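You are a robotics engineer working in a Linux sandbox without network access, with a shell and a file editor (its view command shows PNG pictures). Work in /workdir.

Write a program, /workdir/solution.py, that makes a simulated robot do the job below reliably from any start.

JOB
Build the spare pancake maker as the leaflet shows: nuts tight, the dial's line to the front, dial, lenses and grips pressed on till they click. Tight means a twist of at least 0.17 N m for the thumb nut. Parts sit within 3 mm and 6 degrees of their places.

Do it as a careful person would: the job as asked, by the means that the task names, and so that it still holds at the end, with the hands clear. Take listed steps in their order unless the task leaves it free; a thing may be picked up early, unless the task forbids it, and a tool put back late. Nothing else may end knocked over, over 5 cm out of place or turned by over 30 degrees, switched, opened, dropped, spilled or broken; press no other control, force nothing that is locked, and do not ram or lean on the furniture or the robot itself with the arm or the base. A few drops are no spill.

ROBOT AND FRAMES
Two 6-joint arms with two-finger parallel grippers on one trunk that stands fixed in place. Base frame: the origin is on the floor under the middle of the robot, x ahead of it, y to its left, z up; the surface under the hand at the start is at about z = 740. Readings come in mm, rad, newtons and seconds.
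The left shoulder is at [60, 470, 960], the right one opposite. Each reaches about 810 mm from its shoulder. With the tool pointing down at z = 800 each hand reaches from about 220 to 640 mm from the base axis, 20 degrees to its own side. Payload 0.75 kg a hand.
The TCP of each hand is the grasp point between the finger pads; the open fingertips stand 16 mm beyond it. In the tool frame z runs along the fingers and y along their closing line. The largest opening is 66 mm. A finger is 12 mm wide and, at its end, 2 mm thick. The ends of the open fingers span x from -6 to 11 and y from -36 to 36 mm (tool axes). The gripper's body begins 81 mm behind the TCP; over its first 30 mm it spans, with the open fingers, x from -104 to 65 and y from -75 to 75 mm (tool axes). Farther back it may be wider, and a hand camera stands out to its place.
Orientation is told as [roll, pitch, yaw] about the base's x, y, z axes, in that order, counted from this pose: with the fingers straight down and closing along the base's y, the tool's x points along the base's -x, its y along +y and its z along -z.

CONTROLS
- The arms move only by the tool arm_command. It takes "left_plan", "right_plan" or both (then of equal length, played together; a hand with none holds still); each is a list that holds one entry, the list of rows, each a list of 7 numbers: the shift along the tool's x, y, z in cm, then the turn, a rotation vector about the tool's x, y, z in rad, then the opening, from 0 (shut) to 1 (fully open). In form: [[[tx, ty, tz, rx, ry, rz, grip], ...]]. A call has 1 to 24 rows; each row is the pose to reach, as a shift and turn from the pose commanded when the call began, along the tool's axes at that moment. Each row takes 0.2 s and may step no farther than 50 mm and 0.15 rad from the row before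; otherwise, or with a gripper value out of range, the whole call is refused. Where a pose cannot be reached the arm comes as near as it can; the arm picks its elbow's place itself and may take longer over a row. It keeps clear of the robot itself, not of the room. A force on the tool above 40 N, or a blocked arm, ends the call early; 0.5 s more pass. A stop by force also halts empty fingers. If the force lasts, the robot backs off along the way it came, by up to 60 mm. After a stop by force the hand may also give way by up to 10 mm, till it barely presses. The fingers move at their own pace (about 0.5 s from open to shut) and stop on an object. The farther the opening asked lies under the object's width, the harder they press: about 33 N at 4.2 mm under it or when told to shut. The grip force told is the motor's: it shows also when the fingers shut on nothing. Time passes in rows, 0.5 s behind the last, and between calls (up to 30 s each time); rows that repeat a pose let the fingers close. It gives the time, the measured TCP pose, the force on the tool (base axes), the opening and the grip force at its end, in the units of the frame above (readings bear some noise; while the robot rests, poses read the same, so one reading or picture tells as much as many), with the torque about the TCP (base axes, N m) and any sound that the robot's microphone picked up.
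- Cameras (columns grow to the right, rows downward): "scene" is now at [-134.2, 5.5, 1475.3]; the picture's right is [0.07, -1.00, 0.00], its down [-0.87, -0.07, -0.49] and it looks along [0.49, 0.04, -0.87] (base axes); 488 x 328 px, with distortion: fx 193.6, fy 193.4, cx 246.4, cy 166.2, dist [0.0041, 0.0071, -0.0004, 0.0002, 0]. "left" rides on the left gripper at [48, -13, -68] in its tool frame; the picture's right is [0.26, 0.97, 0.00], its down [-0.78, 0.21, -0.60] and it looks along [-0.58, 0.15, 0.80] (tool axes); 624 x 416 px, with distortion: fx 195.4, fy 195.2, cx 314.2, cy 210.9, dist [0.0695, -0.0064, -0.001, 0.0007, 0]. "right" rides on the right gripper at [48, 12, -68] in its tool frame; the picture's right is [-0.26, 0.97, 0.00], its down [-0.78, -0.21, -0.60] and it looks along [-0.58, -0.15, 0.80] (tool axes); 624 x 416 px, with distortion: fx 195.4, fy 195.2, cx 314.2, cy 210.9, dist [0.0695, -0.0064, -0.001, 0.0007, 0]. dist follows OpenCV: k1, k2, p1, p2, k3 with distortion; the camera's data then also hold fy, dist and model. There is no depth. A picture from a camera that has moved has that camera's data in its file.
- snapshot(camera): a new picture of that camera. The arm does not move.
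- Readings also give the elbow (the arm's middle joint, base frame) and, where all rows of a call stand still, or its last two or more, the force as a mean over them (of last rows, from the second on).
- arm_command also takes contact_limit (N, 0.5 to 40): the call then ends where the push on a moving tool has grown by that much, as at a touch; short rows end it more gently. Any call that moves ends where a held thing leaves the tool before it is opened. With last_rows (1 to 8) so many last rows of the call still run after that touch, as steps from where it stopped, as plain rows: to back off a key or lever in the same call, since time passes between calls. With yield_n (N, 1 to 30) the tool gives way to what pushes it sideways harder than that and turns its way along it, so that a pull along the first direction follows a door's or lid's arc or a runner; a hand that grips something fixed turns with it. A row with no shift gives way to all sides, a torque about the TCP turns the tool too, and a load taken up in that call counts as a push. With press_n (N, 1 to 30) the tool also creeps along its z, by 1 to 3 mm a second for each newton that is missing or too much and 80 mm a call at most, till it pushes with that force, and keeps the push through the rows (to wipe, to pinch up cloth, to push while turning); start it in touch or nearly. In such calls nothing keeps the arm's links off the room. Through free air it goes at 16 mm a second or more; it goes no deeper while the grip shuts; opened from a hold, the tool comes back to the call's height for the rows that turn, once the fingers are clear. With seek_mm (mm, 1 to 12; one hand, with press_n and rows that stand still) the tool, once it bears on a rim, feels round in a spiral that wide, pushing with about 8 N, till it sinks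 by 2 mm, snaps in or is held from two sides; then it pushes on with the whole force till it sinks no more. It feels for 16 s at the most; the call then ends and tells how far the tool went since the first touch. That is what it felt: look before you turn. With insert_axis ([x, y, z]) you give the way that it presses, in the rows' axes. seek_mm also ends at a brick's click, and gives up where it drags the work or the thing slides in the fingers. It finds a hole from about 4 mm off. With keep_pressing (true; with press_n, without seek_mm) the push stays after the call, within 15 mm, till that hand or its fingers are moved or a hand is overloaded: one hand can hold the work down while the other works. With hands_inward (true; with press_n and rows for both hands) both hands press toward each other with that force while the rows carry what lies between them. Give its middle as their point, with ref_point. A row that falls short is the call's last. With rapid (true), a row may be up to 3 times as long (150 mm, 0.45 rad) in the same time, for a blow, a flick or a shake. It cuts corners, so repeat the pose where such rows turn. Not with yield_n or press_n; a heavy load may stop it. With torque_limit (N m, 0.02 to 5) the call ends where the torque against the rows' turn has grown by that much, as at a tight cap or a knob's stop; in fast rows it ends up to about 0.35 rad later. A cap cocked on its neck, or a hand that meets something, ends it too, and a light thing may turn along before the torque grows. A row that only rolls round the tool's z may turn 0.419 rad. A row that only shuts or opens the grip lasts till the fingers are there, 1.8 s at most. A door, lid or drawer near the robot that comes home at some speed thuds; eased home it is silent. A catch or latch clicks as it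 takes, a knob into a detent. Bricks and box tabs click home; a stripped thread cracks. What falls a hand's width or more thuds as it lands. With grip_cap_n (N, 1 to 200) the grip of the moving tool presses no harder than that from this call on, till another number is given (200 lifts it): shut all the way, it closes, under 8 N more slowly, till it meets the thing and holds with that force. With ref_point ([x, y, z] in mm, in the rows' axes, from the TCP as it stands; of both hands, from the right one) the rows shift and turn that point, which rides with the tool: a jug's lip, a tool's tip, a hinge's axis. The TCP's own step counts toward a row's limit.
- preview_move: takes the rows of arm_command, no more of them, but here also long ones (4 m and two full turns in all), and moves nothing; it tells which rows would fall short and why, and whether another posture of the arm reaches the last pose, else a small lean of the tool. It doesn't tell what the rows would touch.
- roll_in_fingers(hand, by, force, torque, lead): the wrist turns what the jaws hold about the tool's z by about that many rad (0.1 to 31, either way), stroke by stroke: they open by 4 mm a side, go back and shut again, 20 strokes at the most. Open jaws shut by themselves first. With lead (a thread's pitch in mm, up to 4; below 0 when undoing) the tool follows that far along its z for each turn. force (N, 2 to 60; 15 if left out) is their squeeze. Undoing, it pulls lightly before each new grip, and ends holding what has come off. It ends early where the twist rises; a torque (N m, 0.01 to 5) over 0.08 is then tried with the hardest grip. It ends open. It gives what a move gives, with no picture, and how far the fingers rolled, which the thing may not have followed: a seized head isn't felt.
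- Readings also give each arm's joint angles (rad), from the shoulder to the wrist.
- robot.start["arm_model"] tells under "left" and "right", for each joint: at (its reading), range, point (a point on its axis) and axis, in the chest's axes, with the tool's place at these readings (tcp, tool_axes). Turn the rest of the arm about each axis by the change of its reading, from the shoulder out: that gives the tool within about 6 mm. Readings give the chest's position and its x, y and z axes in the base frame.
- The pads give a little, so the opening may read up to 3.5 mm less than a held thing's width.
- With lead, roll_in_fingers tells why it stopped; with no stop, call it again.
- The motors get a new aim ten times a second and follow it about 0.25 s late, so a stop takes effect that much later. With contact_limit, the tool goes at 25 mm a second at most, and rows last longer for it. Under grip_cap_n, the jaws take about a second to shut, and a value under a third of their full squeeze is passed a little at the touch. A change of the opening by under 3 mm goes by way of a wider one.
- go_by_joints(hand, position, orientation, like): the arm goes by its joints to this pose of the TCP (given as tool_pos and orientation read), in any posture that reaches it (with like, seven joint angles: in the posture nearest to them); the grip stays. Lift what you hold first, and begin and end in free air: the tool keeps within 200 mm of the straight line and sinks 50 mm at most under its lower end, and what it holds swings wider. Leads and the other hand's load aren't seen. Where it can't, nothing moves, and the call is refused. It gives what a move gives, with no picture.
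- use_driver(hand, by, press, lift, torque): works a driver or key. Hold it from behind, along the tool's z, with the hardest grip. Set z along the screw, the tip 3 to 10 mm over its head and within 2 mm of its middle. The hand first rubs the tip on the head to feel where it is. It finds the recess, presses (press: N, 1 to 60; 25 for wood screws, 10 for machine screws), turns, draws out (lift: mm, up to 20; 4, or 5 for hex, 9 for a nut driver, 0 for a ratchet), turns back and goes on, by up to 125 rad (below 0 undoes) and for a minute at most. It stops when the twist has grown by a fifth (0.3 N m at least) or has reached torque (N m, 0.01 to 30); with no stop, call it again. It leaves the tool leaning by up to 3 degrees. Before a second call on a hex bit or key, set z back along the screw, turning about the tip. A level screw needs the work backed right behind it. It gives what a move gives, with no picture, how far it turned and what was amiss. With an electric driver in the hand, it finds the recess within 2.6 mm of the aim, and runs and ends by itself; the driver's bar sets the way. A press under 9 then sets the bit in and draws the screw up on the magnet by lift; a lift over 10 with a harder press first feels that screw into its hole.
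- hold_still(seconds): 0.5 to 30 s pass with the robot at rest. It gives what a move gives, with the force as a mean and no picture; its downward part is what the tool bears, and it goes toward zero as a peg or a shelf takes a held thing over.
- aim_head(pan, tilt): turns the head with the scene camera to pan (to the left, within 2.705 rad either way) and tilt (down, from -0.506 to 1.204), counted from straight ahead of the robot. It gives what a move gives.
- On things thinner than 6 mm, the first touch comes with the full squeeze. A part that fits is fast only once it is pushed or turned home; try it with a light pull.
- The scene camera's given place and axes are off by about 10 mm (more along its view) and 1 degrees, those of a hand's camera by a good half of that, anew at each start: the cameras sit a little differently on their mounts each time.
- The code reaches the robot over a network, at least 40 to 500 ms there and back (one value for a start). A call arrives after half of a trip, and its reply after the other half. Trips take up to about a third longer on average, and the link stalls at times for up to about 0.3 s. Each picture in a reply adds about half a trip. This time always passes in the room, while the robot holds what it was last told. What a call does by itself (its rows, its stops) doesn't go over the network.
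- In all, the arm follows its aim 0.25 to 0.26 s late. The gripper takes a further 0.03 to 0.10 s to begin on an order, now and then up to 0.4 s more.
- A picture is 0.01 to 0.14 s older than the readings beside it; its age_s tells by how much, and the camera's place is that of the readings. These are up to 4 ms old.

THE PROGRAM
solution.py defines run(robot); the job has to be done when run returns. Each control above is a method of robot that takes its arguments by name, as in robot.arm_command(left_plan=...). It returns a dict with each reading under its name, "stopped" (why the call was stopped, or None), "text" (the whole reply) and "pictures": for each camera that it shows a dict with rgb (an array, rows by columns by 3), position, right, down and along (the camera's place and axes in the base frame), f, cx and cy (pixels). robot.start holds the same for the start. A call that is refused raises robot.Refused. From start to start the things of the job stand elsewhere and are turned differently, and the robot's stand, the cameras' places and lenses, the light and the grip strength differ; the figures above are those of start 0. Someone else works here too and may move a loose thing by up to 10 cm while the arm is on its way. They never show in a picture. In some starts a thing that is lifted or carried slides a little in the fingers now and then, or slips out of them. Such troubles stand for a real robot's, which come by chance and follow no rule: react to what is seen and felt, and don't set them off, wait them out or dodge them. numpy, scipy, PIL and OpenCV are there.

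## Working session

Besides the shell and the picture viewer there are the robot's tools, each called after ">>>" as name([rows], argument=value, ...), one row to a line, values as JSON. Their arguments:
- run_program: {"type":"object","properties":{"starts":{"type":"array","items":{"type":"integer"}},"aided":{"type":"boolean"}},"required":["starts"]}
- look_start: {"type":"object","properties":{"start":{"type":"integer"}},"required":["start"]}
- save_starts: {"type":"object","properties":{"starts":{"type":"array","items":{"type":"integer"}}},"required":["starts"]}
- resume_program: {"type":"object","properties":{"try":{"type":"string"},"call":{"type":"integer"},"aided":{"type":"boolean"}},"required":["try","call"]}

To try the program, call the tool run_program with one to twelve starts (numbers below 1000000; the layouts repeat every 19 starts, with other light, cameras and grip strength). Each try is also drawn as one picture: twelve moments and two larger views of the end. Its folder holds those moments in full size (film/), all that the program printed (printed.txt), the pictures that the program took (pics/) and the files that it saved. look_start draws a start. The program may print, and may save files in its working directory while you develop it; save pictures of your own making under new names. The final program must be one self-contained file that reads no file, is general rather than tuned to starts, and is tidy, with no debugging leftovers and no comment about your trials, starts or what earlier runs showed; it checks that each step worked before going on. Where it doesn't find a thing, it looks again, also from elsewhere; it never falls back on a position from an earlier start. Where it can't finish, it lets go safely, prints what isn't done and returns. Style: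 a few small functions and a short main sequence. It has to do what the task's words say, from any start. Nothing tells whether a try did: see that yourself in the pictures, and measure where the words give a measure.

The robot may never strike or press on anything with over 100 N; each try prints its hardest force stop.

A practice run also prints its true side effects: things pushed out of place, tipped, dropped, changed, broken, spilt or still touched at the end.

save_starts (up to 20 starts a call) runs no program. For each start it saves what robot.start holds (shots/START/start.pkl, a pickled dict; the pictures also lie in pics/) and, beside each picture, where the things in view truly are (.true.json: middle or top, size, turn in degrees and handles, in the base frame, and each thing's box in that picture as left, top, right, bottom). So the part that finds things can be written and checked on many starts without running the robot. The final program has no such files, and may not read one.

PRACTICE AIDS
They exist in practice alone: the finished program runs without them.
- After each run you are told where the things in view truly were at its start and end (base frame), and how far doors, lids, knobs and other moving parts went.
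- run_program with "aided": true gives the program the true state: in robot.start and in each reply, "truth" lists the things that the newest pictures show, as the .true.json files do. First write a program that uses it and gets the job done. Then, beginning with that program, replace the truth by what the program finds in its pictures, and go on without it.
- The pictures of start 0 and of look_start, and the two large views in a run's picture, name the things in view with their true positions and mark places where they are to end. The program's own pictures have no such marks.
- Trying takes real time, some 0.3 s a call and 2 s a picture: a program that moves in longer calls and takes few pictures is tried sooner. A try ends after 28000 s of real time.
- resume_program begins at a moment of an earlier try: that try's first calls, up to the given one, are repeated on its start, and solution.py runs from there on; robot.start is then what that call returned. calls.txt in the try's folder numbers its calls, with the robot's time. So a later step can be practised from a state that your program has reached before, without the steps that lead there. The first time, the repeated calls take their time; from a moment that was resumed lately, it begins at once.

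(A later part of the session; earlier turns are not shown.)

```bash
cd /workdir; cat src/g_hand.py src/j_find.py
```

```text
# ---------------------------------------------------------------- a hand with its camera, and the parts that it sees

WOBBLE = np.array([0.6, 0.6, 0.9, 0.003, 0.003, 0.0015])
SHOVE = np.array([1.0, 1.0, 0.0, 0.0, 0.0, 0.012])
SLIDE = np.array([1.0, 0.15, 1.0, 0.008, 0.04, 0.015])
PINCH = np.array([1.0, 0.0, 10.0])


@dataclass(eq=False)
class Part:
    """A part whose place is known relative to its carrier: the table (None), a hand or the housing."""
    kind: str
    place: Estimate
    carrier: object = None
    seat: np.ndarray = None

    def frame(self):
        return self.carrier.frame() @ self.place.value if self.carrier else self.place.value

    def estimates(self):
        return [self.place] + (self.carrier.estimates() if self.carrier else [])


class Hand(Arm):
    """An arm that knows how wrong its readings are, and so moves in terms of true poses."""

    def __init__(self, robot, side, belief):
        super().__init__(robot, side)
        self.belief, self.looked_from, self.view, self.cast, self.held = belief, self.joints, None, None, None
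        mount = inverse(tool_pose(side, self.joints)) @ View(robot.start["pictures"][side]).told
        self.offsets = belief.add(np.zeros(6), [0.04] * 6)
        self.stand = belief.add(np.eye(4), (3, 2, 2, 0, 0, 0))
        self.wobble = belief.add(np.zeros(6), WOBBLE)
        self.mount = belief.add(mount, (4, 4, 7, 0.007, 0.007, 0.007))

    def frame(self, joints=None):
        joints = self.joints if joints is None else joints
        return nudged(self.stand.value @ tool_pose(self.side, joints + self.offsets.value), self.wobble.value)

    def camera(self):
        return self.frame() @ self.mount.value

    def estimates(self):
        return [self.offsets, self.stand, self.wobble]

    def posture(self, tools):
        bare = inverse(self.stand.value) @ tools @ inverse(nudged(np.eye(4), self.wobble.value))
        return joint_angles(self.side, bare) - self.offsets.value

    def look(self):
        self.view = View(self.robot.snapshot(camera=self.side)["pictures"][self.side])
        self.view.hidden = finger_mask(self.view, self.mount.value, self.opening)
        keep = 0.98 * math.exp(-norm(self.joints - self.looked_from) / 0.5)
        self.belief.blur(self.wobble, WOBBLE * math.sqrt(1 - keep ** 2), keep)
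        self.wobble.value, self.looked_from = self.wobble.value * keep, self.joints

    def straight(self, start, end):
        """Postures along the straight line between two tool poses."""
        way = step_between(start, end)
        return [self.posture(nudged(start, way * share)) for share in np.linspace(0, 1, int(norm(way) / 25) + 2)[1:]]

    def rise(self, height, pace=0.3):
        self.move((self.straight(self.frame(), shifted(self.frame(), UP * height)), pace))
        if not self.aim_known:
            self.jump(self.aim)

    def miss(self, tool, point):
        """How far a point of the tool, and its heading, are from where they would be at that pose."""
        here = self.frame()
        return np.r_[carry(tool, point) - carry(here, point), turn_vector(tool[:3, :3] @ here[:3, :3].T)]

    def toward(self, tool, point):
        """The posture for a pose nearby. Small errors of the sticky shoulder and elbow are made up for by the wrist."""
        change = self.posture(tool) - self.joints
        if np.abs(change).max() < 0.04:
            slopes = jacobian(self.side, self.joints + self.offsets.value, point)
            change[[0, 2]] *= np.abs(change[[0, 2]]) > (0.004, 0.007)
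            free = [1, 3, 4, 5]
            left = self.miss(tool, point) - slopes[:, [0, 2]] @ change[[0, 2]]
            change[free] = np.linalg.solve(slopes[np.ix_([0, 1, 2, 5], free)], left[[0, 1, 2, 5]])
        return self.joints + change

    def settle(self, tool, point=PINCH, within=1.0, tries=4):
        """Steps to a pose till the point is within so many mm."""
        for _ in range(tries):
            miss = self.miss(tool, point)
            if norm(miss[:2]) < within and abs(miss[2]) < max(within, 1) and norm(miss[3:]) < 0.025:
                break
            self.move(([self.toward(tool, point)], 0.35))

    def tap(self, tool, point, depth):
        """Goes down through a pose and that much farther by the shoulder alone, so that it passes the pose exactly."""
        posture = self.toward(tool, point)
        posture[1] -= depth / jacobian(self.side, posture, point)[2, 1]
        self.move(([posture], 0.15), learn=False)


class Bench:
    """Both hands and all the parts."""

    def __init__(self, robot):
        self.robot, self.belief, self.parts, self.table_edges = robot, Belief(), [], None
        self.hands = [Hand(robot, side, self.belief) for side in SHOULDERS]

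    def add(self, kind, frame, sigmas):
        self.parts.append(Part(kind, self.belief.add(frame, sigmas)))
        return self.parts[-1]

    def forget(self, part):
        for other in [other for other in self.parts if other.carrier is part]:
            self.forget(other)
        self.parts.remove(part)
        self.belief.forget(part.place)

    def spin(self, part, angle):
        """Takes a part to be turned by that angle from how it was thought to be."""
        part.place.value = part.place.value @ upright(0, 0, 0, angle)
        self.belief.scale(part.place, adjoint(upright(0, 0, 0, -angle)))
        self.belief.blur(part.place, (0.5, 0.5, 0, 0, 0, 0.1))

    def inside_table(self, points):
        return -(points[..., :2] @ self.table_edges[:, :2].T + self.table_edges[:, 2]).max(-1)

    def named(self, kind):
        return next(part for part in self.parts if part.kind == kind)

    def loose(self, kind):
        return [part for part in self.parts if part.kind == kind and part.seat is None]

    def hand_over(self, part, carrier, frame, sigmas):
        """From now on the part, which is at that pose, moves with the carrier."""
        part.carrier, part.place.value = carrier, inverse(carrier.frame()) @ frame if carrier else frame
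        self.belief.blur(part.place, sigmas, 0)

    def loosen(self, part, scale):
        """Allows for a part's having slid in the fingers or on what it stands on."""
        if isinstance(part.carrier, Hand):
            self.belief.blur(part.place, SLIDE * scale, axes=adjoint(inverse(part.place.value) @ pose(PINCH)))
        else:
            self.belief.blur(part.place, SHOVE * scale)

    def predict(self, hand, part):
        return self.belief.predict(lambda: inverse(hand.camera()) @ part.frame(),
                                   {hand.mount, *hand.estimates(), *part.estimates()})

    def match(self, hand, part, tries=3):
        prediction = self.predict(hand, part)
        others = [(MODELS[other.kind], inverse(hand.camera()) @ other.frame()) for other in self.parts
                  if other is not part and norm(other.frame()[:2, 3] - part.frame()[:2, 3]) < 200]
        return prediction, fit(hand.view, MODELS[part.kind], prediction[0], prediction[2], others, tries)

    def see(self, hand, part, tries=3, surprise=math.inf):
        """Matches a part to the hand's last picture and learns from it. Returns whether it was there."""
        prediction, found = self.match(hand, part, tries)
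        step = step_between(prediction[0], found.frame)
        if found.quality < 0.5 or step @ np.linalg.solve(prediction[2], step) > surprise:
            return False
        self.belief.learn(prediction, found)
        return True

    def track(self, hand, part):
        """Sees a part, allowing more and more for its having moved."""
        if self.see(hand, part, 1, 25):
            return
        for scale in (2, 6):
            self.loosen(part, scale)
            if self.see(hand, part, 4):
                return
        raise Lost(part)

    def see_fingers(self, hand):
        """Learns how the camera sits on the hand from the open fingers in its last picture."""
        hand.view.hidden[:] = False
        prediction = self.belief.predict(lambda: inverse(hand.mount.value), [hand.mount])
        found = fit(hand.view, MODELS["fingers"], prediction[0], prediction[2], tries=6)
        found.information /= 4
        self.belief.learn(prediction, found)
        hand.view.hidden = finger_mask(hand.view, hand.mount.value, hand.opening)
        return found.quality


# ---------------------------------------------------------------- finding the parts by their colours

CELL = 2.5
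FLOOR = np.stack(np.meshgrid(np.arange(150, 800, CELL), np.arange(-700, 700, CELL), TABLE, indexing="ij"), -1)[:, :, 0]
LARGEST_FIRST = ["housing", "plate", "shield", "element", "cover", "thermostat", "insulator", "grip", "dial", "fuse",
                 "nut", "red lens", "green lens"]


def tones(rgb):
    """Brightness, red against blue, and green against both."""
    red, green, blue = np.moveaxis(np.log(np.asarray(rgb, np.float32) + 8), -1, 0)
    return np.stack([(red + green + blue) / 3, red - blue, green - (red + blue) / 2], -1)


def contrast(seen):
    return np.nan_to_num((seen - tones(BLUE)) / (0.4, 0.15, 0.15)).astype(np.float32)


def likeness(seen, colours):
    wanted = tones(np.nan_to_num(colours, nan=180))
    vivid = norm(wanted[..., 1:] - tones(BLUE)[1:])[..., None]
    return np.exp(-0.5 * (((seen - wanted) / ((0.45, 0.07, 0.06) + vivid * (0, 0.22, 0.2))) ** 2).sum(-1))


class Sight:
    """A hand's last picture in tones, corrected so that the table has its own, to be read at points in the room."""

    def __init__(self, hand):
        self.hand, self.view, self.image = hand, hand.view, tones(hand.view.rgb)
        if hand.cast is None:
            seen = self.at(FLOOR[50:-50:3, 100:-100:3]).reshape(-1, 3)
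            seen = seen[seen[:, 1] <= np.nanmedian(seen[:, 1])]
            hand.cast = np.median(seen, 0) - tones(BLUE)
        self.image -= hand.cast

    def at(self, points):
        """The tones where the points show; not a number where they do not."""
        points = carry(inverse(self.hand.camera()), points)
        return np.where(self.view.shows(points)[..., None], self.view.colours(self.view.project(points), self.image), np.nan)

    def candidates(self, kind):
        """Places on the table that show about the right patch of colour, the best first."""
        colour, height, kernel = patch_of(kind)
        places = FLOOR + UP * height_of("rest") * (kind == "element")
        score = cv2.filter2D(np.nan_to_num(likeness(self.at(places + UP * height), colour)), -1, kernel)
        peaks = (score >= cv2.dilate(score, np.ones((len(kernel) // 2,) * 2))) & (score > 0.2)
        return places[peaks][np.argsort(-score[peaks])]

    def best_pose(self, kind, frame, slack, count):
        """Draws a part turned in so many ways, and shifts each drawing over the picture by up to slack cells.
        Returns the share of the picture's contrast that the best one explains, and its pose."""
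        eye, cell = self.hand.camera()[:3, 3], (radius_of(kind) + height_of(kind) / 2 + 6) / 28
        span = np.arange(-28 - slack, 29 + slack) * cell
        points = np.stack(np.meshgrid(span, span, height_of(kind) / 2, indexing="ij"), -1)[:, :, 0] + frame[:3, 3]
        seen, rays = contrast(self.at(points)), points[slack:slack + 57, slack:slack + 57].reshape(-1, 3) - eye
        blur, results = norm(frame[:3, 3] - eye) / self.view.focal[0] / cell, []
        for turned in frame @ turns(count)[:max(count // HOLDS[kind].symmetry, 1)]:
            bodies = [(MODELS[name], place) for name, place in with_stand(kind, turned)]
            colour = np.nan_to_num(first_hit(bodies, eye, rays)[1], nan=180).reshape(57, 57, 3)
            drawn = contrast(tones(cv2.GaussianBlur(colour, (0, 0), blur)))
            gains = 2 * cv2.matchTemplate(seen, drawn, cv2.TM_CCORR) - (drawn ** 2).sum()
            x, y = np.unravel_index(gains.argmax(), gains.shape)
            near = cv2.dilate(norm(drawn), np.ones((9, 9))) > 0.5
            share = gains.max() / ((seen[x:x + 57, y:y + 57][near] ** 2).sum() + 1)
            results.append((gains.max(), share, shifted(turned, (cell * (x - slack), cell * (y - slack), 0))))
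        return max(results, key=lambda result: result[0])[1:]

    def shows(self, kind, frame):
        """The share of a part that would show, if it is near enough to be made out."""
        points = carry(inverse(self.hand.camera()) @ frame, relief(kind)[::3])
        return self.view.shows(points).mean() * (norm(points.mean(0)) < 400 + 2.5 * radius_of(kind))

    def bare_table(self):
        """Points on the table where nothing stands."""
        blue = (likeness(self.at(FLOOR), BLUE) > 0.5) & (norm(FLOOR - self.hand.camera()[:3, 3]) < 500)
        return FLOOR[cv2.morphologyEx(blue.astype(np.uint8), cv2.MORPH_OPEN, np.ones((9, 9))) > 0]


def with_stand(kind, frame):
    """A part at a pose, and the rest that the element lies on."""
    return [(kind, frame)] + [("rest", shifted(frame, -UP * height_of("rest")))] * (kind == "element")


@functools.cache
def patch_of(kind):
    """A part's main colour, how high that lies, and a filter that answers to it however the part is turned."""
    points = relief(kind)
    colours = np.nan_to_num(first_hit([(MODELS[kind], np.eye(4))], 1e5 * UP, points - 1e5 * UP)[1], nan=180)
    colour = np.median(colours, 0)
    points = points[(colours == colour).all(1)]
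    rings = np.arange(0, 1.1 * np.percentile(norm(points[:, :2]), 80) + 14, CELL)
    share = np.minimum(np.histogram(norm(points[:, :2]), rings)[0] * 4 / (math.pi * np.diff(rings ** 2)), 1)
    radius = np.hypot(*np.meshgrid(*[np.r_[-rings[:0:-1], rings]] * 2))
    kernel = np.interp(radius, rings[1:] - CELL / 2, share)
    centred = (kernel - kernel[radius <= rings[-1]].mean()) * (radius <= rings[-1])
    return colour, np.median(points[:, 2]), centred / (centred * kernel).sum()


def missing(bench):
    wanted = Counter(["housing"] + [step.kind for step in LEAFLET])
    return wanted - Counter(part.kind for part in bench.parts)


def orient(bench, sight, part):
    """Checks how a part is turned, which its edges alone do not settle."""
    angle = yaw_of(sight.best_pose(part.kind, part.frame(), 0, 48)[1]) - yaw_of(part.frame())
    if abs(wrap(angle, 2 * math.pi / HOLDS[part.kind].symmetry)) > 0.14:
        before = bench.match(sight.hand, part)[1].quality
        bench.spin(part, angle)
        if bench.match(sight.hand, part)[1].quality < before:
            bench.spin(part, -angle)
        bench.see(sight.hand, part)


def adopt(bench, sight, kind, frame):
    """Takes on a part whose colours show at that pose, if its edges show too."""
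    hand = sight.hand
    part, *rest = [bench.add(name, place, (100, 100, 0.3, 0.002, 0.002, 0.1)) for name, place in with_stand(kind, frame)]
    for stand in rest:
        bench.hand_over(stand, part, stand.frame(), np.zeros(6))
    prediction = bench.predict(hand, part)
    line_of_sight = unit(inverse(prediction[0])[:3, 3])
    across = (np.eye(3) - np.outer(line_of_sight, line_of_sight)) / (2 + radius_of(kind) / 15) ** 2
    bench.belief.learn(prediction, Fit(prediction[0], np.pad(across, (0, 3)), 0, 0))
    if bench.see(hand, part, 5):
        orient(bench, sight, part)
    else:
        bench.forget(part)


def discover(bench, sight, kind):
    """Looks for parts of a kind where the known parts do not explain the picture."""
    eye, found = sight.hand.camera()[:3, 3], []

    def explained(place):
        rays = place + [(*polar(radius_of(kind) / 2, angle), patch_of(kind)[1]) for angle in range(0, 360, 45)] - eye
        return (first_hit([(MODELS[part.kind], part.frame()) for part in bench.parts], eye, rays)[2] > 0).mean() > 0.3
    for place in sight.candidates(kind):
        if len(found) < 5 and sight.shows(kind, pose(place)) > 0.6 and not explained(place):
            found.append(sight.best_pose(kind, pose(place), 8, 24))
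    for score, frame in sorted(found, key=lambda pair: -pair[0]):
        if score > 0.3 and missing(bench)[kind] and sight.shows(kind, frame) > 0.85 and not explained(frame[:3, 3]):
            adopt(bench, sight, kind, frame)


def scan(bench, hand):
    """Matches the known parts to the hand's last picture, and looks in it for those that are missing."""
    sight = Sight(hand)
    for kind in LARGEST_FIRST:
        for part in bench.loose(kind):
            if sight.shows(kind, part.frame()) > 0.5:
                bench.see(hand, part, 4, 40)
    for kind in LARGEST_FIRST:
        if missing(bench)[kind]:
            discover(bench, sight, kind)
    return sight
```

```bash
cd /workdir; cat src/i_plan.py
```

```text
# ---------------------------------------------------------------- the leaflet, and how each part is held

@dataclass(eq=False)
class Step:
    """A part goes to a seat in the housing's frame. It may catch at the gates, which are heights over the seat."""
    kind: str
    seat: np.ndarray
    gates: tuple
    base: str = "housing"
    finish: str = "rest"


LEAFLET = [
    Step("fuse", upright(FUSE, PANEL, 10), (4.8,)),
    Step("thermostat", upright(0, PANEL, 10), (4.8,)),
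    Step("cover", upright(0, PANEL, 10), (16, 4.8)),
    Step("green lens", upright(LAMP, PANEL, 38), (8,), "cover", "click"),
    Step("red lens", upright(-LAMP, PANEL, 38), (8,), "cover", "click"),
    Step("dial", upright(0, PANEL, 39), (11,), "thermostat", "click"),
    Step("shield", upright(0, 0, 10.4), (20.5,)),
    *[Step("insulator", upright(*at, 12), (19,)) for at in PINS],
    Step("element", upright(0, 0, 29.5), (9,)),
    Step("plate", upright(0, 0, 42.4), (15,)),
    *[Step("nut", upright(*at, 47.4), (10,), finish="screw") for at in STUDS],
    *[Step("grip", upright(*at, 47.4), (26,), "plate", "click") for at in PEGS],
]


@dataclass
class Hold:
    """The part's width between the fingers, the height of the pinch, the spots as (x, y, degrees of the closing line),
    how many turns of the part look alike, how far the hand may lean, and the part's weight in N."""
    width: float
    height: float
    spots: list
    symmetry: int
    lean: float = 0.5
    weight: float = 0.0


ALL_ROUND = [(0, 0, degrees) for degrees in range(0, 180, 15)]
HOLDS = {
    "housing": Hold(28.8, 31, [(*at, 135) for at in STUDS], 1),
    "fuse": Hold(14, 13.5, [(0, 0, 0)], 2),
    "thermostat": Hold(34, 16, [(0, 0, 0)], 1),
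    "cover": Hold(54, 24, [(30 * s, 0, 90) for s in SIDES], 1),
    "green lens": Hold(16, 10.5, ALL_ROUND, 24),
    "red lens": Hold(16, 10.5, ALL_ROUND, 24),
    "dial": Hold(28, 11, ALL_ROUND, 1),
    "shield": Hold(22, 14, ALL_ROUND, 3),
    "insulator": Hold(34, 11.5, ALL_ROUND, 24),
    "element": Hold(7.8, 4, [(*polar(58, degrees), degrees) for degrees in (5, 30, 150, 175)], 1),
    "plate": Hold(12, 13, [(*at, 0) for at in PEGS], 2, weight=4.1),
    "nut": Hold(24, 13, ALL_ROUND, 24, lean=0.1),
    "grip": Hold(26, 18, ALL_ROUND, 24),
}


# ---------------------------------------------------------------- choosing grasps and places

HARD = 9.0


@functools.cache
def relief(kind):
    """Points on a part as it looks from above."""
    eye = 1e5 * UP
    spots = np.array([(x, y, 0) for x in np.arange(-130, 131, 2.0) for y in np.arange(-160, 131, 2.0)])
    depth = first_hit([(MODELS[kind], np.eye(4))], eye, spots - eye)[0]
    return eye + (spots - eye)[np.isfinite(depth)] * depth[np.isfinite(depth), None]


@functools.cache
def height_of(kind):
    return relief(kind)[:, 2].max()


@functools.cache
def radius_of(kind):
    return norm(relief(kind)[:, :2]).max()


def surfaces(parts):
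    return np.vstack([carry(part.frame(), relief(part.kind)) for part in parts])


@functools.cache
def hand_points(opening):
    """Points on the outside of the fingers and under the gripper's body and camera."""
    finger = [(x + along * (16 - z) / 50, out * (2 + 0.36 * (16 - z)), z)
              for z in (16, 12, 8, 3, -3, -10, -20, -34, -50, -65)
              for x, along, out in ((-5, -18, 0.3), (1, -2, 1), (7, 10, 1), (7, 10, 0))]
    body = [(x, y, -81) for x in np.linspace(-104, 65, 9) for y in np.linspace(-75, 75, 8)]
    camera = [(x, y, -62) for x in (45, 70) for y in (-30, 0, 30)]
    return np.vstack([on_finger(finger, side, opening) for side in SIDES] + [body, camera])


@functools.cache
def grasps(kind):
    """The tool poses, in the part's frame, at which it can be held."""
    hold = HOLDS[kind]
    return np.array([pose((x, y, hold.height), about_z(math.radians(degrees + flip)) @ about_y(lean) @ DOWN) @ pose(-PINCH)
                     for (x, y, degrees), flip, lean in itertools.product(hold.spots, (-90, 90), np.arange(-4, 5) * 0.12)
                     if abs(lean) < hold.lean])


def turns(count):
    return np.array([upright(0, 0, 0, 2 * math.pi * k / count) for k in range(count)])


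def strain(bench, tools):
    """For both hands, the cost of working at tool poses: near the joints' limits, leaning, or seeing from aslant."""
    costs = []
    for hand in bench.hands:
        joints = hand.posture(tools)
        slack = np.maximum(np.minimum(joints - LOWEST, HIGHEST - joints) - 0.05, 1e-9)
        sight = (tools[..., 2, :3] * hand.mount.value[:3, 2]).sum(-1)
        costs.append((0.06 / slack).sum(-1) + 3 * np.arccos(np.clip(-tools[..., 2, 2], -1, 1)) + (1 + sight))
    return np.array(costs)


def awkwardness(bench, tools, opening, things):
    """The strain, and the cost of coming close to the points of other things."""
    costs = strain(bench, tools)
    usable = costs.min(0) < HARD
    points = np.einsum("nij,pj->npi", tools[usable][:, :3, :3], hand_points(opening)) + tools[usable][:, None, :3, 3]
    gaps = np.minimum(cKDTree(things).query(points, distance_upper_bound=12)[0], points[..., 2] - TABLE + 6)
    costs[:, usable] += 6 / np.maximum(gaps.min(1, initial=12) - 1, 1e-9) - 0.5
    return costs


def pick_costs(bench, part):
    """Hands x grasps."""
    others = [other for other in bench.parts if other is not part]
    opening = min(HOLDS[part.kind].width + 14, FULL_OPENING)
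    return awkwardness(bench, part.frame() @ grasps(part.kind), opening, surfaces(others))


def seat_costs(bench, step, site):
    """Hands x grasps x turns of the seat, with the housing at that site and built up to that step."""
    hold, earlier = HOLDS[step.kind], LEAFLET[:LEAFLET.index(step)]
    things = [carry(site @ done.seat, relief(done.kind)) for done in earlier] + [carry(site, relief("housing"))]
    things += [surfaces([part]) for part in bench.parts if part.kind in ("rest", "plate", "shield") and not part.carrier
               and part.kind != step.kind]
    tools = site @ step.seat @ turns(hold.symmetry) @ grasps(step.kind)[:, None]
    distinct, index = np.unique(tools.reshape(-1, 4, 4).round(3) + 0.0, axis=0, return_inverse=True)
    return awkwardness(bench, distinct, hold.width + 6, np.vstack(things))[:, index.reshape(tools.shape[:2])]


@dataclass
class Plan:
    cost: float
    part: Part
    hand: Hand
    grasp: np.ndarray
    goal: np.ndarray


def best_plan(bench, part, goals, costs):
    """The cheapest entry of the costs, which are hands x grasps x goals."""
    hand, grasp, goal = np.unravel_index(costs.argmin(), costs.shape)
    return Plan(costs.min(), part, bench.hands[hand], grasps(part.kind)[grasp], goals[goal])


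def direct_plan(bench, part, step, site):
    """The best way to take a part straight to its seat. The goal is given in the housing's frame."""
    costs = pick_costs(bench, part)[..., None] + seat_costs(bench, step, site)
    return best_plan(bench, part, step.seat @ turns(HOLDS[part.kind].symmetry), costs)


def free_spots(bench, part, keep_clear=np.zeros((0, 2))):
    """Places where a part can be set down: on the table, and on the hot plate once that is in."""
    grid = np.array([(x, y, TABLE) for x in range(240, 620, 25) for y in range(-500, 501, 25)], float)
    others = [other for other in bench.parts if other is not part]
    room = cKDTree(np.vstack([surfaces(others)[:, :2], keep_clear])).query(grid[:, :2])[0]
    margin = radius_of(part.kind)
    spots = list(grid[(room > margin + 35) & (bench.inside_table(grid) > margin + 15)])
    plate = bench.named("plate")
    if plate.seat is not None and all(norm(other.frame()[:2, 3] - plate.frame()[:2, 3]) > 80 or other.seat is not None
                                      for other in others if other.kind != "housing"):
        spots += [carry(plate.frame(), (x, y, 5)) for x in (-30, 0, 30) for y in (-30, 0, 30)]
    return spots


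def relay_plan(bench, part, onward, keep_clear=np.zeros((0, 2))):
    """The best way to set a part down somewhere else, given the costs (hands x grasps) of going on from there."""
    goals = np.array([pose(spot) @ turned for spot in free_spots(bench, part, keep_clear) for turned in turns(8)])
    if not len(goals):
        raise Trouble(f"there is no room to set the {part.kind} down")
    there = strain(bench, goals @ grasps(part.kind)[:, None])
    later = np.minimum((there + onward[..., None]).min((0, 1)), 2 * HARD)
    way = norm(goals[:, :2, 3] - part.frame()[:2, 3]) / 300
    return best_plan(bench, part, goals, pick_costs(bench, part)[..., None] + there + later + way)


def spot_for_held(bench, hand):
    """The best place to set down what a hand holds."""
    part = hand.held
    goals = np.array([pose(spot) @ turned for spot in free_spots(bench, part) for turned in turns(8)])
    costs = strain(bench, goals @ inverse(part.place.value))[bench.hands.index(hand)]
    return goals[np.argmin(costs + norm(goals[:, :2, 3] - part.frame()[:2, 3]) / 300)]


# ---------------------------------------------------------------- choosing where the housing is to stand

FOOTPRINT = np.array([(0, 0, 96), *[(x, y, 25) for x in (-35, 0, 35) for y in (-100, -137)],
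                      *[(*at, 15) for at in STUDS]])


def on_the_way(start, end, pivot, share):
    """The housing's pose when it has been dragged by the pivot for that share of the way."""
    place = carry(start, pivot) * (1 - share) + carry(end, pivot) * share
    return upright(*place, yaw_of(start) + share * wrap(yaw_of(end) - yaw_of(start))) @ pose(-pivot)


def swept(start, end, pivot):
    """The discs (x, y, radius) that the housing covers on its way: shares x discs x 3."""
    centres = FOOTPRINT * (1, 1, 0)
    return np.array([np.c_[carry(on_the_way(start, end, pivot, share), centres)[:, :2], FOOTPRINT[:, 2]]
                     for share in np.linspace(0, 1, 8)])


def in_the_way(outline, discs):
    """Whether the housing would come nearer to a part's outline than is safe, and than it is now."""
    gaps = (outline.query(discs[..., :2])[0] - discs[..., 2]).min(1)
    return gaps.min() < min(22, gaps[0] - 3)


def reach_cost(bench, steps, sites):
    """How hard the remaining steps would be with the housing at each of the sites."""
    total, shoulders = np.zeros(len(sites)), np.array(list(SHOULDERS.values()))[:, None, :2]
    for step in steps:
        hold = HOLDS[step.kind]
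        spots = carry(step.seat, [(x, y, 0) for x, y, _ in hold.spots])
        places = np.einsum("nij,pj->npi", sites[:, :2, :3], spots) + sites[:, None, :2, 3]
        distance = norm(places - shoulders[:, None]).min(-1)
        costs = (np.maximum(distance - 530, 0) / (20 if step.finish == "screw" else 45)) ** 2
        nearest = norm(np.array([part.frame()[:2, 3] for part in bench.loose(step.kind)]) - shoulders).min(1)
        out_of_reach = nearest > max(nearest.min(), 560 if step.finish == "screw" else 640)
        total += (costs + (2 if step.kind in ("nut", "grip") else 6) * out_of_reach[:, None]).min(0)
    return total


def site_plan(bench, steps):
    """Where to drag the housing so that the arms reach all that is left to do, and which parts are in the way."""
    housing, start = bench.named("housing"), bench.named("housing").frame()
    sites = np.array([upright(x, y, TABLE, yaw_of(start) + yaw) for x in range(330, 520, 15)
                      for y in range(-120, 121, 15) for yaw in np.arange(-6, 7) * 0.2])
    corners = np.einsum("nij,pj->npi", sites[:, :3, :2], FOOTPRINT[:, :2]) + sites[:, None, :3, 3]
    sites = sites[(bench.inside_table(corners) > FOOTPRINT[:, 2] - 5).all(1)]
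    costs = reach_cost(bench, steps, sites) + np.array([3 * abs(wrap(yaw_of(site) - yaw_of(start))) for site in sites])
    outlines = {part: cKDTree(surfaces([part])[:, :2]) for part in bench.parts if not part.carrier and part is not housing}
    taking, best = pick_costs(bench, housing), None
    for index in np.argsort(costs)[:400]:
        holding = taking + strain(bench, sites[index] @ grasps("housing"))
        plan = best_plan(bench, housing, [sites[index]], holding[..., None] / 2 + costs[index])
        discs = swept(start, plan.goal, carry(plan.grasp, PINCH) * (1, 1, 0))
        blockers = [part for part, outline in outlines.items() if in_the_way(outline, discs)]
        plan.cost += sum(1.5 if radius_of(part.kind) < 65 else 30 for part in blockers)
        if best is None or plan.cost < best[0].cost:
            best = plan, blockers, discs.reshape(-1, 3)
    return best
```

```bash
cd /workdir; cat src/k_moves.py src/m_main.py; cat x/lib.py x/e6.py build.sh
```

```text
# ---------------------------------------------------------------- taking, carrying and setting down

def lowest_point(hand, tool):
    points = hand_points(FULL_OPENING)
    if hand.held:
        points = np.vstack([points, carry(hand.held.place.value, relief(hand.held.kind)[::7] * (1, 1, 0))])
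    return carry(tool, points)[:, 2].min()


def travel(bench, hand, tool):
    """Goes up, across over all the parts, and down to the pose."""
    for other in bench.hands:
        if other is not hand and abs(other.frame()[1, 3]) < 380 + 0.5 * abs(tool[1, 3]) * (other.frame()[1, 3] * tool[1, 3] > 0):
            park(bench, other)
    cruise = max([part.frame()[2, 3] + height_of(part.kind) for part in bench.parts if part is not hand.held] + [TABLE]) + 18
    way = [hand.frame(joints) for joints in np.linspace(hand.joints, hand.posture(tool), 10)]
    way = [shifted(frame, UP * max(cruise - lowest_point(hand, frame), 0)) for frame in way]
    if not hand.aim_known:
        hand.rise(way[0][2, 3] - hand.frame()[2, 3])
    pace = 0.4 if hand.weight else 0.7 if hand.held else 1.0
    hand.move((hand.straight(hand.frame(), way[0]), pace / 2), ([hand.posture(frame) for frame in way[1:]], pace),
              (hand.straight(way[-1], tool), pace / 2))


def parking(hand):
    return hand_pose(hand.side, SHOULDERS[hand.side] + (300, 0, -20), 0)


def park(bench, hand):
    """Takes the hand out of the other one's way."""
    hand.rise(max(TABLE + 130 - hand.frame()[2, 3], 0), 0.6)
    hand.move(([hand.posture(parking(hand))], 1.0))


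def grasp(bench, plan):
    """Closes the hand on a part, looking twice on the way down."""
    hand, part, hold = plan.hand, plan.part, HOLDS[plan.part.kind]
    planned, clear = part.frame(), min(height_of(part.kind) - hold.height, 16) + 6

    def over(height):
        return shifted(part.frame() @ plan.grasp, UP * height)
    hand.grip = min((hold.width + 16) / FULL_OPENING, 1.0)
    travel(bench, hand, over(clear + 40))
    hand.look()
    bench.track(hand, part)
    if not part.carrier and part.kind != "housing":
        orient(bench, Sight(hand), part)
    if norm(step_between(planned, part.frame()) * (1, 1, 1, 0, 0, 40)) > 15:
        raise Trouble(f"the {part.kind} has been moved")
    hand.settle(over(clear + 6), within=2.0)
    hand.look()
    bench.track(hand, part)
    hand.settle(over(clear + 4), within=2.5)
    hand.move((hand.straight(hand.frame(), over(0)), 0.25))
    hand.settle(over(0), within=1.0)
    hand.set_opening(0)
    if not hold.width - 4 < hand.opening < hold.width + 2:
        let_go(hand, hold.width)
        raise Trouble(f"the fingers missed the {part.kind}")
    for stand in bench.loose("rest"):
        bench.hand_over(stand, None, stand.frame(), (1, 1, 1, 0, 0, 0))
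    aside = carry(inverse(hand.frame()) @ over(0), PINCH)[1] * hand.frame()[:3, 1]
    bench.hand_over(part, hand, shifted(part.frame(), -aside), (0.6, 0.6, 0.5, 0.008, 0.008, 0.025))
    hand.held = part


def pick(bench, plan):
    """Lifts a part and sees how it sits in the fingers."""
    grasp(bench, plan)
    hand, part = plan.hand, plan.part
    hand.weight, hand.weight_at = HOLDS[part.kind].weight, part.place.value[:3, 3]
    hand.rise(30, 0.25)
    hand.look()
    bench.loosen(part, 0.5)
    bench.track(hand, part)


def let_go(hand, width):
    hand.held, hand.weight = None, 0.0
    hand.relax()
    hand.set_opening(width + 12)
    hand.rise(40)


def holding(hand, frame):
    """The tool pose that brings the held part to a pose, and the point of the tool that the part stands on."""
    return frame @ inverse(hand.held.place.value), hand.held.place.value[:3, 3]


def put_down(bench, hand, goal):
    """Stands the held part on a flat place."""
    part = hand.held
    travel(bench, hand, holding(hand, shifted(goal, UP * 25))[0])
    hand.look()
    bench.loosen(part, 1)
    bench.track(hand, part)
    hand.settle(*holding(hand, shifted(goal, UP * 4)), within=3)
    hand.tap(*holding(hand, goal), 3)
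    frame = part.frame()
    bench.hand_over(part, None, upright(*frame[:2, 3], goal[2, 3], yaw_of(frame)), (1, 1, 0.2, 0.002, 0.002, 0.04))
    let_go(hand, HOLDS[part.kind].width)
    hand.look()
    bench.track(hand, part)


def relay(bench, plan):
    if plan.cost > 4 * HARD:
        raise Trouble(f"the {plan.part.kind} is out of reach")
    pick(bench, plan)
    put_down(bench, plan.hand, plan.goal)


def drag_housing(bench, plan):
    """Slides the housing to the plan's goal by one of its bosses."""
    hand, housing = plan.hand, plan.part
    grasp(bench, plan)
    start, pivot = housing.frame(), carry(plan.grasp, PINCH) * (1, 1, 0)
    way = step_between(start, plan.goal)
    for share in np.linspace(0, 1, int(norm(way[:3]) / 30 + abs(way[5]) / 0.25) + 2)[1:]:
        hand.bias_doubt += 0.01 ** 2
        hand.move((hand.straight(hand.frame(), holding(hand, on_the_way(start, plan.goal, pivot, share))[0]), 0.15))
        frame = housing.frame()
        bench.hand_over(housing, None, upright(*frame[:2, 3], TABLE, yaw_of(frame)), (4, 4, 1, 0.01, 0.01, 0.06))
        hand.look()
        bench.track(hand, housing)
        bench.hand_over(housing, hand, housing.frame(), (1, 1, 1, 0.01, 0.01, 0.01))
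    frame = housing.frame()
    bench.hand_over(housing, None, upright(*frame[:2, 3], TABLE, yaw_of(frame)), (3, 3, 0.2, 0.001, 0.001, 0.03))
    hand.bias[:] = 0
    let_go(hand, HOLDS["housing"].width)
    hand.look()
    bench.track(hand, housing)


# ---------------------------------------------------------------- fitting a part

NUDGES = [(0, 0), (0, 0), (1.1, 0), (-1.1, 0), (0, 1.1), (0, -1.1), (2, 0), (-2, 0), (1.2, 1.4), (-1.2, -1.4),
          (1.2, -1.4), (-1.2, 1.4)]


def seat_frame(bench, step, seat):
    """Where a seat is now; it goes with the part that it is on."""
    base = bench.named(step.base)
    return base.frame() @ (seat if base.seat is None else inverse(base.seat) @ seat)


def check_view(bench, hand, step, slide):
    """Looks at the housing and the held part."""
    hand.look()
    bench.loosen(bench.named("housing"), 0.3)
    bench.track(hand, bench.named("housing"))
    if step.base != "housing":
        bench.see(hand, bench.named(step.base), 1, 25)
    if hand.held:
        bench.loosen(hand.held, slide)
        bench.track(hand, hand.held)


def lower(bench, hand, step, seat):
    """Lowers the held part through its gates. Where it catches, it is lifted and tried a little to one side."""
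    def at(height, nudge=(0, 0)):
        ahead = unit(hand.camera()[:3, 2] * (1, 1, 0))
        return holding(hand, shifted(seat_frame(bench, step, seat), UP * height + nudge[0] * ahead
                                     + nudge[1] * np.cross(UP, ahead)))

    def height():
        return -hand.miss(*at(0))[2]
    travel(bench, hand, at(step.gates[0] + 25)[0])
    check_view(bench, hand, step, 1)
    for gate in step.gates:
        for nudge in NUDGES:
            hand.settle(*at(gate + 3), within=1.0)
            check_view(bench, hand, step, 0.3)
            hand.settle(*at(gate + 2.5, nudge), within=0.8, tries=2)
            hand.tap(*at(gate, nudge), 4.5)
            if height() < gate - 2.4:
                break
        else:
            raise Trouble(f"the {step.kind} does not go in")
    while height() > 3:
        before = height()
        hand.move(([hand.toward(*at(max(before - 7, -1)))], 0.15), learn=False)
        if height() > before - 1.5:
            break
    return height


def press_home(hand, step):
    """Presses the held part onto its seat; one that clicks, ever harder till it does."""
    hand.weight, point = 0.0, hand.held.place.value[:3, 3]
    for force in (4, 8, 12, 17, 23) if step.finish == "click" else (3,):
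        hand.press(force, point)
        if "snap" in hand.heard:
            return
    if step.finish == "click":
        raise Trouble(f"the {step.kind} did not click")


def screw_down(bench, hand):
    """Turns the held nut on till it is tight."""
    hand.press(3, PINCH)
    for _ in range(4):
        reply = bench.robot.roll_in_fingers(hand=hand.side, by=15, force=15, torque=0.25, lead=2)
        hand.note(reply)
        hand.aim, hand.aim_known, hand.grip = hand.joints, False, hand.opening / FULL_OPENING
        if "tight" in reply["text"]:
            return


def fit_part(bench, plan, step):
    """Takes a part to its seat and checks that it is there."""
    hand, part, housing = plan.hand, plan.part, bench.named("housing")
    pick(bench, plan)
    hand.heard = ""
    lower(bench, hand, step, plan.goal)
    if step.finish == "screw":
        screw_down(bench, hand)
    else:
        press_home(hand, step)
    bench.hand_over(part, housing, seat_frame(bench, step, step.seat), (0.8, 0.8, 1.5, 0.02, 0.02, 0.02))
    let_go(hand, HOLDS[part.kind].width)
    check_view(bench, hand, step, 0)
    bench.track(hand, part)
    part.seat = step.seat


# ---------------------------------------------------------------- the job

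LOOKOUTS = [(375, 90, 1140, -0.26, 0.2), (490, 330, 1050, -0.26, 0.17), (330, 150, 1010, -0.26, 0.1),
            (330, 380, 1000, -0.1, 0.1), (450, 270, 960, -1.9, 0), (430, 250, 960, 1.3, 0)]
MORE_LOOKOUTS = [(450, 100, 980, -0.26, 0.2), (560, 400, 980, 0.3, 0.2), (400, 80, 940, -1.5, 0), (420, 480, 960, 1.3, 0),
                 (540, 250, 950, -1.3, 0), (280, 60, 930, -0.3, 0), (400, 300, 930, -2.7, 0)]


def look_round(bench, hand, lookouts):
    """Scans the table from each lookout, which is (x, y, z, yaw, lean) for the left hand, and yields what it saw."""
    side = np.sign(SHOULDERS[hand.side][1])
    for x, y, z, yaw, lean in lookouts:
        hand.grip = 1.0
        travel(bench, hand, hand_pose(hand.side, (x, side * y, z), side * yaw) @ pose(rotation=about_y(-lean)))
        hand.look()
        bench.see_fingers(hand)
        yield scan(bench, hand)


def survey(bench):
    """Finds the parts and the table's outline, and learns how wrong the arms' readings are."""
    for hand in bench.hands:
        hand.jump(hand.posture(parking(hand)))
    bare = np.vstack([sight.bare_table() for hand in bench.hands for sight in look_round(bench, hand, LOOKOUTS)])
    bench.table_edges = ConvexHull(bare[:, :2]).equations
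    for part in bench.parts:
        bench.loosen(part, 1.5 * (part.carrier is None))


def search(bench, near):
    """Looks for the missing parts, first with the hand that is nearer to a place."""
    hands = sorted(bench.hands, key=lambda hand: norm(SHOULDERS[hand.side] - near))
    for lookouts, hand in itertools.product((LOOKOUTS, MORE_LOOKOUTS), hands):
        if not missing(bench) or any(not missing(bench) for _ in look_round(bench, hand, lookouts)):
            return
    raise Trouble("not found: " + ", ".join(missing(bench)))


def move_housing(bench, steps, plan, blockers, discs):
    """Clears the way and drags the housing to where the arms reach all that is left to do."""
    way = np.vstack([disc[:2] + [polar(disc[2] * share, degrees) for degrees in range(0, 360, 15) for share in (0.4, 1)]
                     for disc in discs])
    for part in blockers:
        step = [step for step in steps if step.kind == part.kind][bench.loose(part.kind).index(part)]
        relay(bench, relay_plan(bench, part, seat_costs(bench, step, plan.goal).min(2), way))
    drag_housing(bench, plan)


def advance(bench, steps):
    """Does what the first of the steps needs next. Returns whether that step is done."""
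    step, site = steps[0], bench.named("housing").frame()
    onward, move = seat_costs(bench, step, site).min(2), site_plan(bench, steps)
    if onward.min() > seat_costs(bench, step, move[0].goal).min() + 1.2:
        move_housing(bench, steps, *move)
        return False
    plan = min((direct_plan(bench, part, step, site) for part in bench.loose(step.kind)), key=lambda p: p.cost)
    if plan.cost > HARD:
        relay(bench, min((relay_plan(bench, part, onward) for part in bench.loose(step.kind)), key=lambda p: p.cost))
        return False
    fit_part(bench, plan, step)
    return True


def recover(bench, trouble):
    """Frees the hands and finds what was lost."""
    lost = [trouble.part] if isinstance(trouble, Lost) else []
    for hand in bench.hands:
        part = hand.held
        if part and (part.kind == "housing" or hand.opening < HOLDS[part.kind].width - 5):
            bench.hand_over(part, None, part.frame(), (5, 5, 1, 0.01, 0.01, 0.1))
            let_go(hand, HOLDS[part.kind].width)
            lost.append(part)
        elif part:
            hand.rise(40)
            put_down(bench, hand, spot_for_held(bench, hand))
            lost = []
    for part in set(lost):
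        near = part.frame()[:3, 3]
        if part.kind == "housing":
            bench.loosen(part, 15)
        else:
            bench.forget(part)
        search(bench, near)


def run(robot):
    bench, setbacks = Bench(robot), 0
    survey(bench)
    steps = [step for step in LEAFLET if not any(part.seat is not None and np.allclose(part.seat, step.seat) and part.kind == step.kind for part in bench.parts)]
    while steps and setbacks < 12:
        try:
            search(bench, UP)
            if advance(bench, steps):
                steps, setbacks = steps[1:], 0
            setbacks += 1
        except Trouble as trouble:
            print(trouble)
            setbacks += 3
            recover(bench, trouble)
    for hand in bench.hands:
        park(bench, hand)
    print("Not done: " + ", ".join(step.kind for step in steps) if steps else "The pancake maker is built.")

import pickle, time, os, traceback, zlib
np.set_printoptions(suppress=True,linewidth=200,precision=1)
START=int(os.getcwd().split('start')[-1].split('_')[0]) if 'start' in os.getcwd() else 0
NAMES={'pancake maker housing':('housing',(0,32)),'thermostat':('thermostat',(0,-3.5)),'heat fuse':('fuse',(0,0)),'control cover':('cover',(0,0)),'heat shield':('shield',(0,0)),'insulator':('insulator',(0,0)),'heating element':('element',(0,12.5)),'hot plate':('plate',(0,0)),'heat dial':('dial',(0,0)),'red lens':('red lens',(0,0)),'green lens':('green lens',(0,0)),'thumb nut':('nut',(0,0)),'handle grip':('grip',(0,0))}
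def true_parts(truths):
    out=[]
    for t in truths or []:
        if t['name'] in NAMES:
            k,off=NAMES[t['name']]; F=upright(*t['centre'][:2],t['foot_top_z'][0],np.radians(t['yaw']))@upright(*off,0)
            if not any(k==a and norm(F[:3,3]-b[:3,3])<3 for a,b in out): out.append((k,F))
    return out
class Spy:
    def __init__(s,robot): s.r=robot; s.start=robot.start; s.Refused=robot.Refused; s.n=0; s.pics=0; s.truth=robot.start.get('truth'); s.t=0; s.log=[]; s.f=open('trace.txt','w'); s.g=open('log.pkl','wb'); s.t0=time.time()
    def say(s,*a): print(f'[{s.n} p{s.pics} {s.t:.0f}s]',*a,file=s.f,flush=True)
    def keep(s,**k): pickle.dump(k,s.g); s.g.flush()
    def __getattr__(s,name):
        def call(**k):
            r=getattr(s.r,name)(**k); s.n+=1; s.t=r.get('t',s.t)
            if name=='snapshot': s.pics+=1; s.truth=r.get('truth'); s.pic=r['pictures'][k['camera']]
            odd=[l for l in r['text'].split('\n') if not l.startswith(('left_','right_','t:','chest','head','left joints','right joints'))]
            if odd and name!='snapshot': s.say('  <',name,odd,r['stopped'])
            return r
        return call
def rel_truth(spy,kind,near=None):
    T=true_parts(spy.truth); H=[F for k,F in T if k=='housing']
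    tl=[t['tilt'] for t in spy.truth or [] if NAMES.get(t['name'],('',))[0]==kind]
    R=[((inverse(H[0])@F)[:3,3],round(math.degrees(yaw_of(inverse(H[0])@F))),t) for (k,F),t in zip([x for x in T if x[0]==kind],tl)] if H else []
    return min(R,key=lambda r:norm(r[0]-near)) if R and near is not None else R
def instrument(spy):
    global fit
    fit0=fit; last=[None]
    def fit2(view,solids,expected,spread,*a,**k):
        f=fit0(view,solids,expected,spread,*a,**k); last[0]=(expected,spread,f); return f
    fit=fit2
    see=Bench.see
    def see2(b,hand,part,*a,**k):
        others=[(o.kind,inverse(hand.camera())@o.frame()) for o in b.parts if o is not part and norm(o.frame()[:2,3]-part.frame()[:2,3])<200]
        ok=see(b,hand,part,*a,**k); e,s,f=last[0]; d=step_between(e,f.frame)
        if b.table_edges is not None: spy.say('  see',part.kind,'ok' if ok else 'NO',f'q={f.quality:.2f} n={f.edges} chi={d@np.linalg.solve(s,d):.0f}',d[:3],np.degrees(d[3:]))
        spy.keep(tag='see',pic=spy.pics,h=hand.side,kind=part.kind,frame=f.frame,pred=e,spread=s,q=f.quality,ok=ok,mount=hand.mount.value,opening=hand.opening,others=others,held=part is hand.held,cam=hand.camera(),on=type(part.carrier).__name__)
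        return ok
    Bench.see=see2
    look=Hand.look
    def look2(h):
        look(h); spy.keep(tag='pic',pic=spy.pics,h=h.side,data=dict(spy.pic,rgb=cv2.imencode('.png',spy.pic['rgb'])[1]),truth=spy.truth,joints=h.joints,opening=h.opening)
    Hand.look=look2
    move=Arm.move
    def move2(a,*legs,**k):
        q=a.joints.copy(); bias=a.bias.copy(); move(a,*legs,**k)
        spy.keep(tag='move',h=a.side,q=q,goal=legs[-1][0][-1],after=a.joints.copy(),bias=bias,n=spy.n,learn=k.get('learn',True),held=a.held and a.held.kind,aim=a.aim)
    Arm.move=move2
    settle=Hand.settle
    def settle2(h,tool,point=PINCH,*r,**k):
        m=h.miss(tool,point); n0=spy.n; settle(h,tool,point,*r,**k); n=h.miss(tool,point); spy.say('    settle',spy.n-n0,m[:3],'->',n[:3],np.degrees(n[3:]),'bias',h.bias*1000)
    Hand.settle=settle2
    tap=Hand.tap
    def tap2(h,tool,point,depth):
        tap(h,tool,point,depth); spy.say('    TAP',h.miss(tool,point)[:3])
    Hand.tap=tap2
    press=Arm.press
    def press2(h,force,point):
        a=carry(h.frame(),point); press(h,force,point); spy.say('    press',force,carry(h.frame(),point)-a,'h',where(h),h.opening)
    Arm.press=press2
    def where(h):
        H=spy.bench.named('housing'); F=inverse(H.frame())@h.held.frame(); return F[:3,3],round(math.degrees(yaw_of(F)),1),round(math.degrees(tilt_of(F)),1)
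    G=globals()
    def wrapf(name,after=None):
        f=G[name]
        def g(*a,**k):
            spy.say('==' if name in('fit_part','relay','drag_housing') else ' -',name,*[(x.part.kind,x.hand.side,round(x.cost,1),x.part.frame()[:3,3],'->',x.goal[:3,3],'lean',round(math.degrees(tilt_of(x.grasp)))) for x in a if isinstance(x,Plan) and name in('fit_part','relay','drag_housing')]); r=f(*a,**k)
            if after: after(*a)
            return r
        G[name]=g
    def fitted(b,plan,step):
        p=plan.part.place.value; t=rel_truth(spy,plan.part.kind,step.seat[:3,3]); d=step_between(step.seat,p)
        spy.say('FINAL',step.kind,d[:3],np.degrees(d[3:]),'truth',t,f'wall {time.time()-spy.t0:.0f} cpu {time.process_time():.0f}')
    def viewed(b,h,step,*a):
        if h.held: w=where(h); spy.say('   at',*w,'truth',rel_truth(spy,step.kind,w[0]))
    wrapf('fit_part',fitted); wrapf('relay'); wrapf('drag_housing',lambda b,p:spy.say('housing',p.part.frame()[:3,3],math.degrees(yaw_of(p.part.frame())),math.degrees(yaw_of(p.goal))))
    wrapf('grasp',lambda b,p:spy.say('   opening',p.hand.opening)); wrapf('pick',lambda b,p:spy.say('   in hand',step_between(inverse(p.grasp),p.part.place.value)*(1,1,1,57,57,57),p.hand.opening)); wrapf('put_down'); wrapf('lower'); wrapf('let_go'); wrapf('check_view',viewed); wrapf('park')
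    init=Bench.__init__
    def init2(b,robot): init(b,robot); spy.bench=b
    Bench.__init__=init2
    adv=advance
    def adv2(b,steps):
        save_state(spy,b); spy.say('#### CALL',spy.n,'step',LEAFLET.index(steps[0]),steps[0].kind); return adv(b,steps)
    G['advance']=adv2
    rec=recover
    def rec2(b,t):
        spy.say('!!!! TROUBLE',t,[f.name for f in traceback.extract_tb(t.__traceback__) if not f.name.endswith('2') and f.name!='g']); return rec(b,t)
    G['recover']=rec2
    ado=adopt
    def ado2(b,s,k,F):
        n=len(b.parts); ado(b,s,k,F)
        if len(b.parts)>n: spy.say('found',k,b.parts[n].frame()[:3,3],round(math.degrees(yaw_of(b.parts[n].frame()))))
    G['adopt']=ado2
def save_state(spy,b):
    E=b.belief.estimates; ix=lambda e:[i for i,x in enumerate(E) if x is e][0]
    car=lambda c:None if c is None else ('h',b.hands.index(c)) if isinstance(c,Hand) else ('p',b.parts.index(c))
    H=[{k:(('E',ix(v)) if isinstance(v,Estimate) else v) for k,v in vars(h).items() if k not in('robot','belief','view','held')} for h in b.hands]
    P=[(p.kind,ix(p.place),car(p.carrier),{k:v for k,v in vars(p).items() if k not in('kind','place','carrier')}) for p in b.parts]
    pickle.dump(dict(cov=b.belief.covariance,E=[(e.value,e.slots) for e in E],H=H,P=P,edges=b.table_edges,n=spy.n,pics=spy.pics),open(f'ck{spy.n}.pkl','wb'))
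def load_state(b,path):
    S=pickle.load(open(path,'rb')); b.belief.covariance=S['cov']; E=b.belief.estimates=[Estimate(*e) for e in S['E']]; b.table_edges=S['edges']
    for h,d in zip(b.hands,S['H']):
        for k,v in d.items(): setattr(h,k,E[v[1]] if isinstance(v,tuple) and v[0]=='E' else v)
    b.parts=[Part(k,E[i]) for k,i,c,d in S['P']]
    for p,(k,i,c,d) in zip(b.parts,S['P']):
        p.carrier=None if c is None else b.hands[c[1]] if c[0]=='h' else b.parts[c[1]]; vars(p).update(d)
    return S
main=run
def run(robot):
    spy=Spy(robot); instrument(spy); G=globals(); spy.keep(tag='start',start=read_first(RESUME[0]) if RESUME else robot.start)
    if RESUME:
        if 'pictures' not in robot.start or 'left' not in robot.start['pictures'] or 'right' not in robot.start['pictures']:
            spy.start=read_first(RESUME[0])
        def sv(b): S=load_state(b,f'/workdir/runs/{RESUME[0]}/ck{RESUME[1]}.pkl'); spy.n,spy.pics=S['n'],S['pics']
        G['survey']=sv
    try: tweak(spy,G); main(spy)
    except Exception as e: spy.say(traceback.format_exc()); print('CRASH',repr(e)[:200])
    spy.say('END',f'wall {time.time()-spy.t0:.0f} cpu {time.process_time():.0f}')
def read_first(run): return pickle.load(open(f'/workdir/runs/{run}/log.pkl','rb'))['start']
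RESUME=None
def tweak(spy,G): pass
def tweak(spy,G):
    rec=G['recover']; n=[0]
    def rec3(b,t):
        n[0]+=1
        if n[0]>2: raise SystemError('too many troubles')
        rec(b,t)
    G['recover']=rec3
#!/bin/bash
# usage: build.sh [extra dev file]
cd /workdir; cat src/[a-y]_*.py "$@" > solution.py; python -m py_compile solution.py
```

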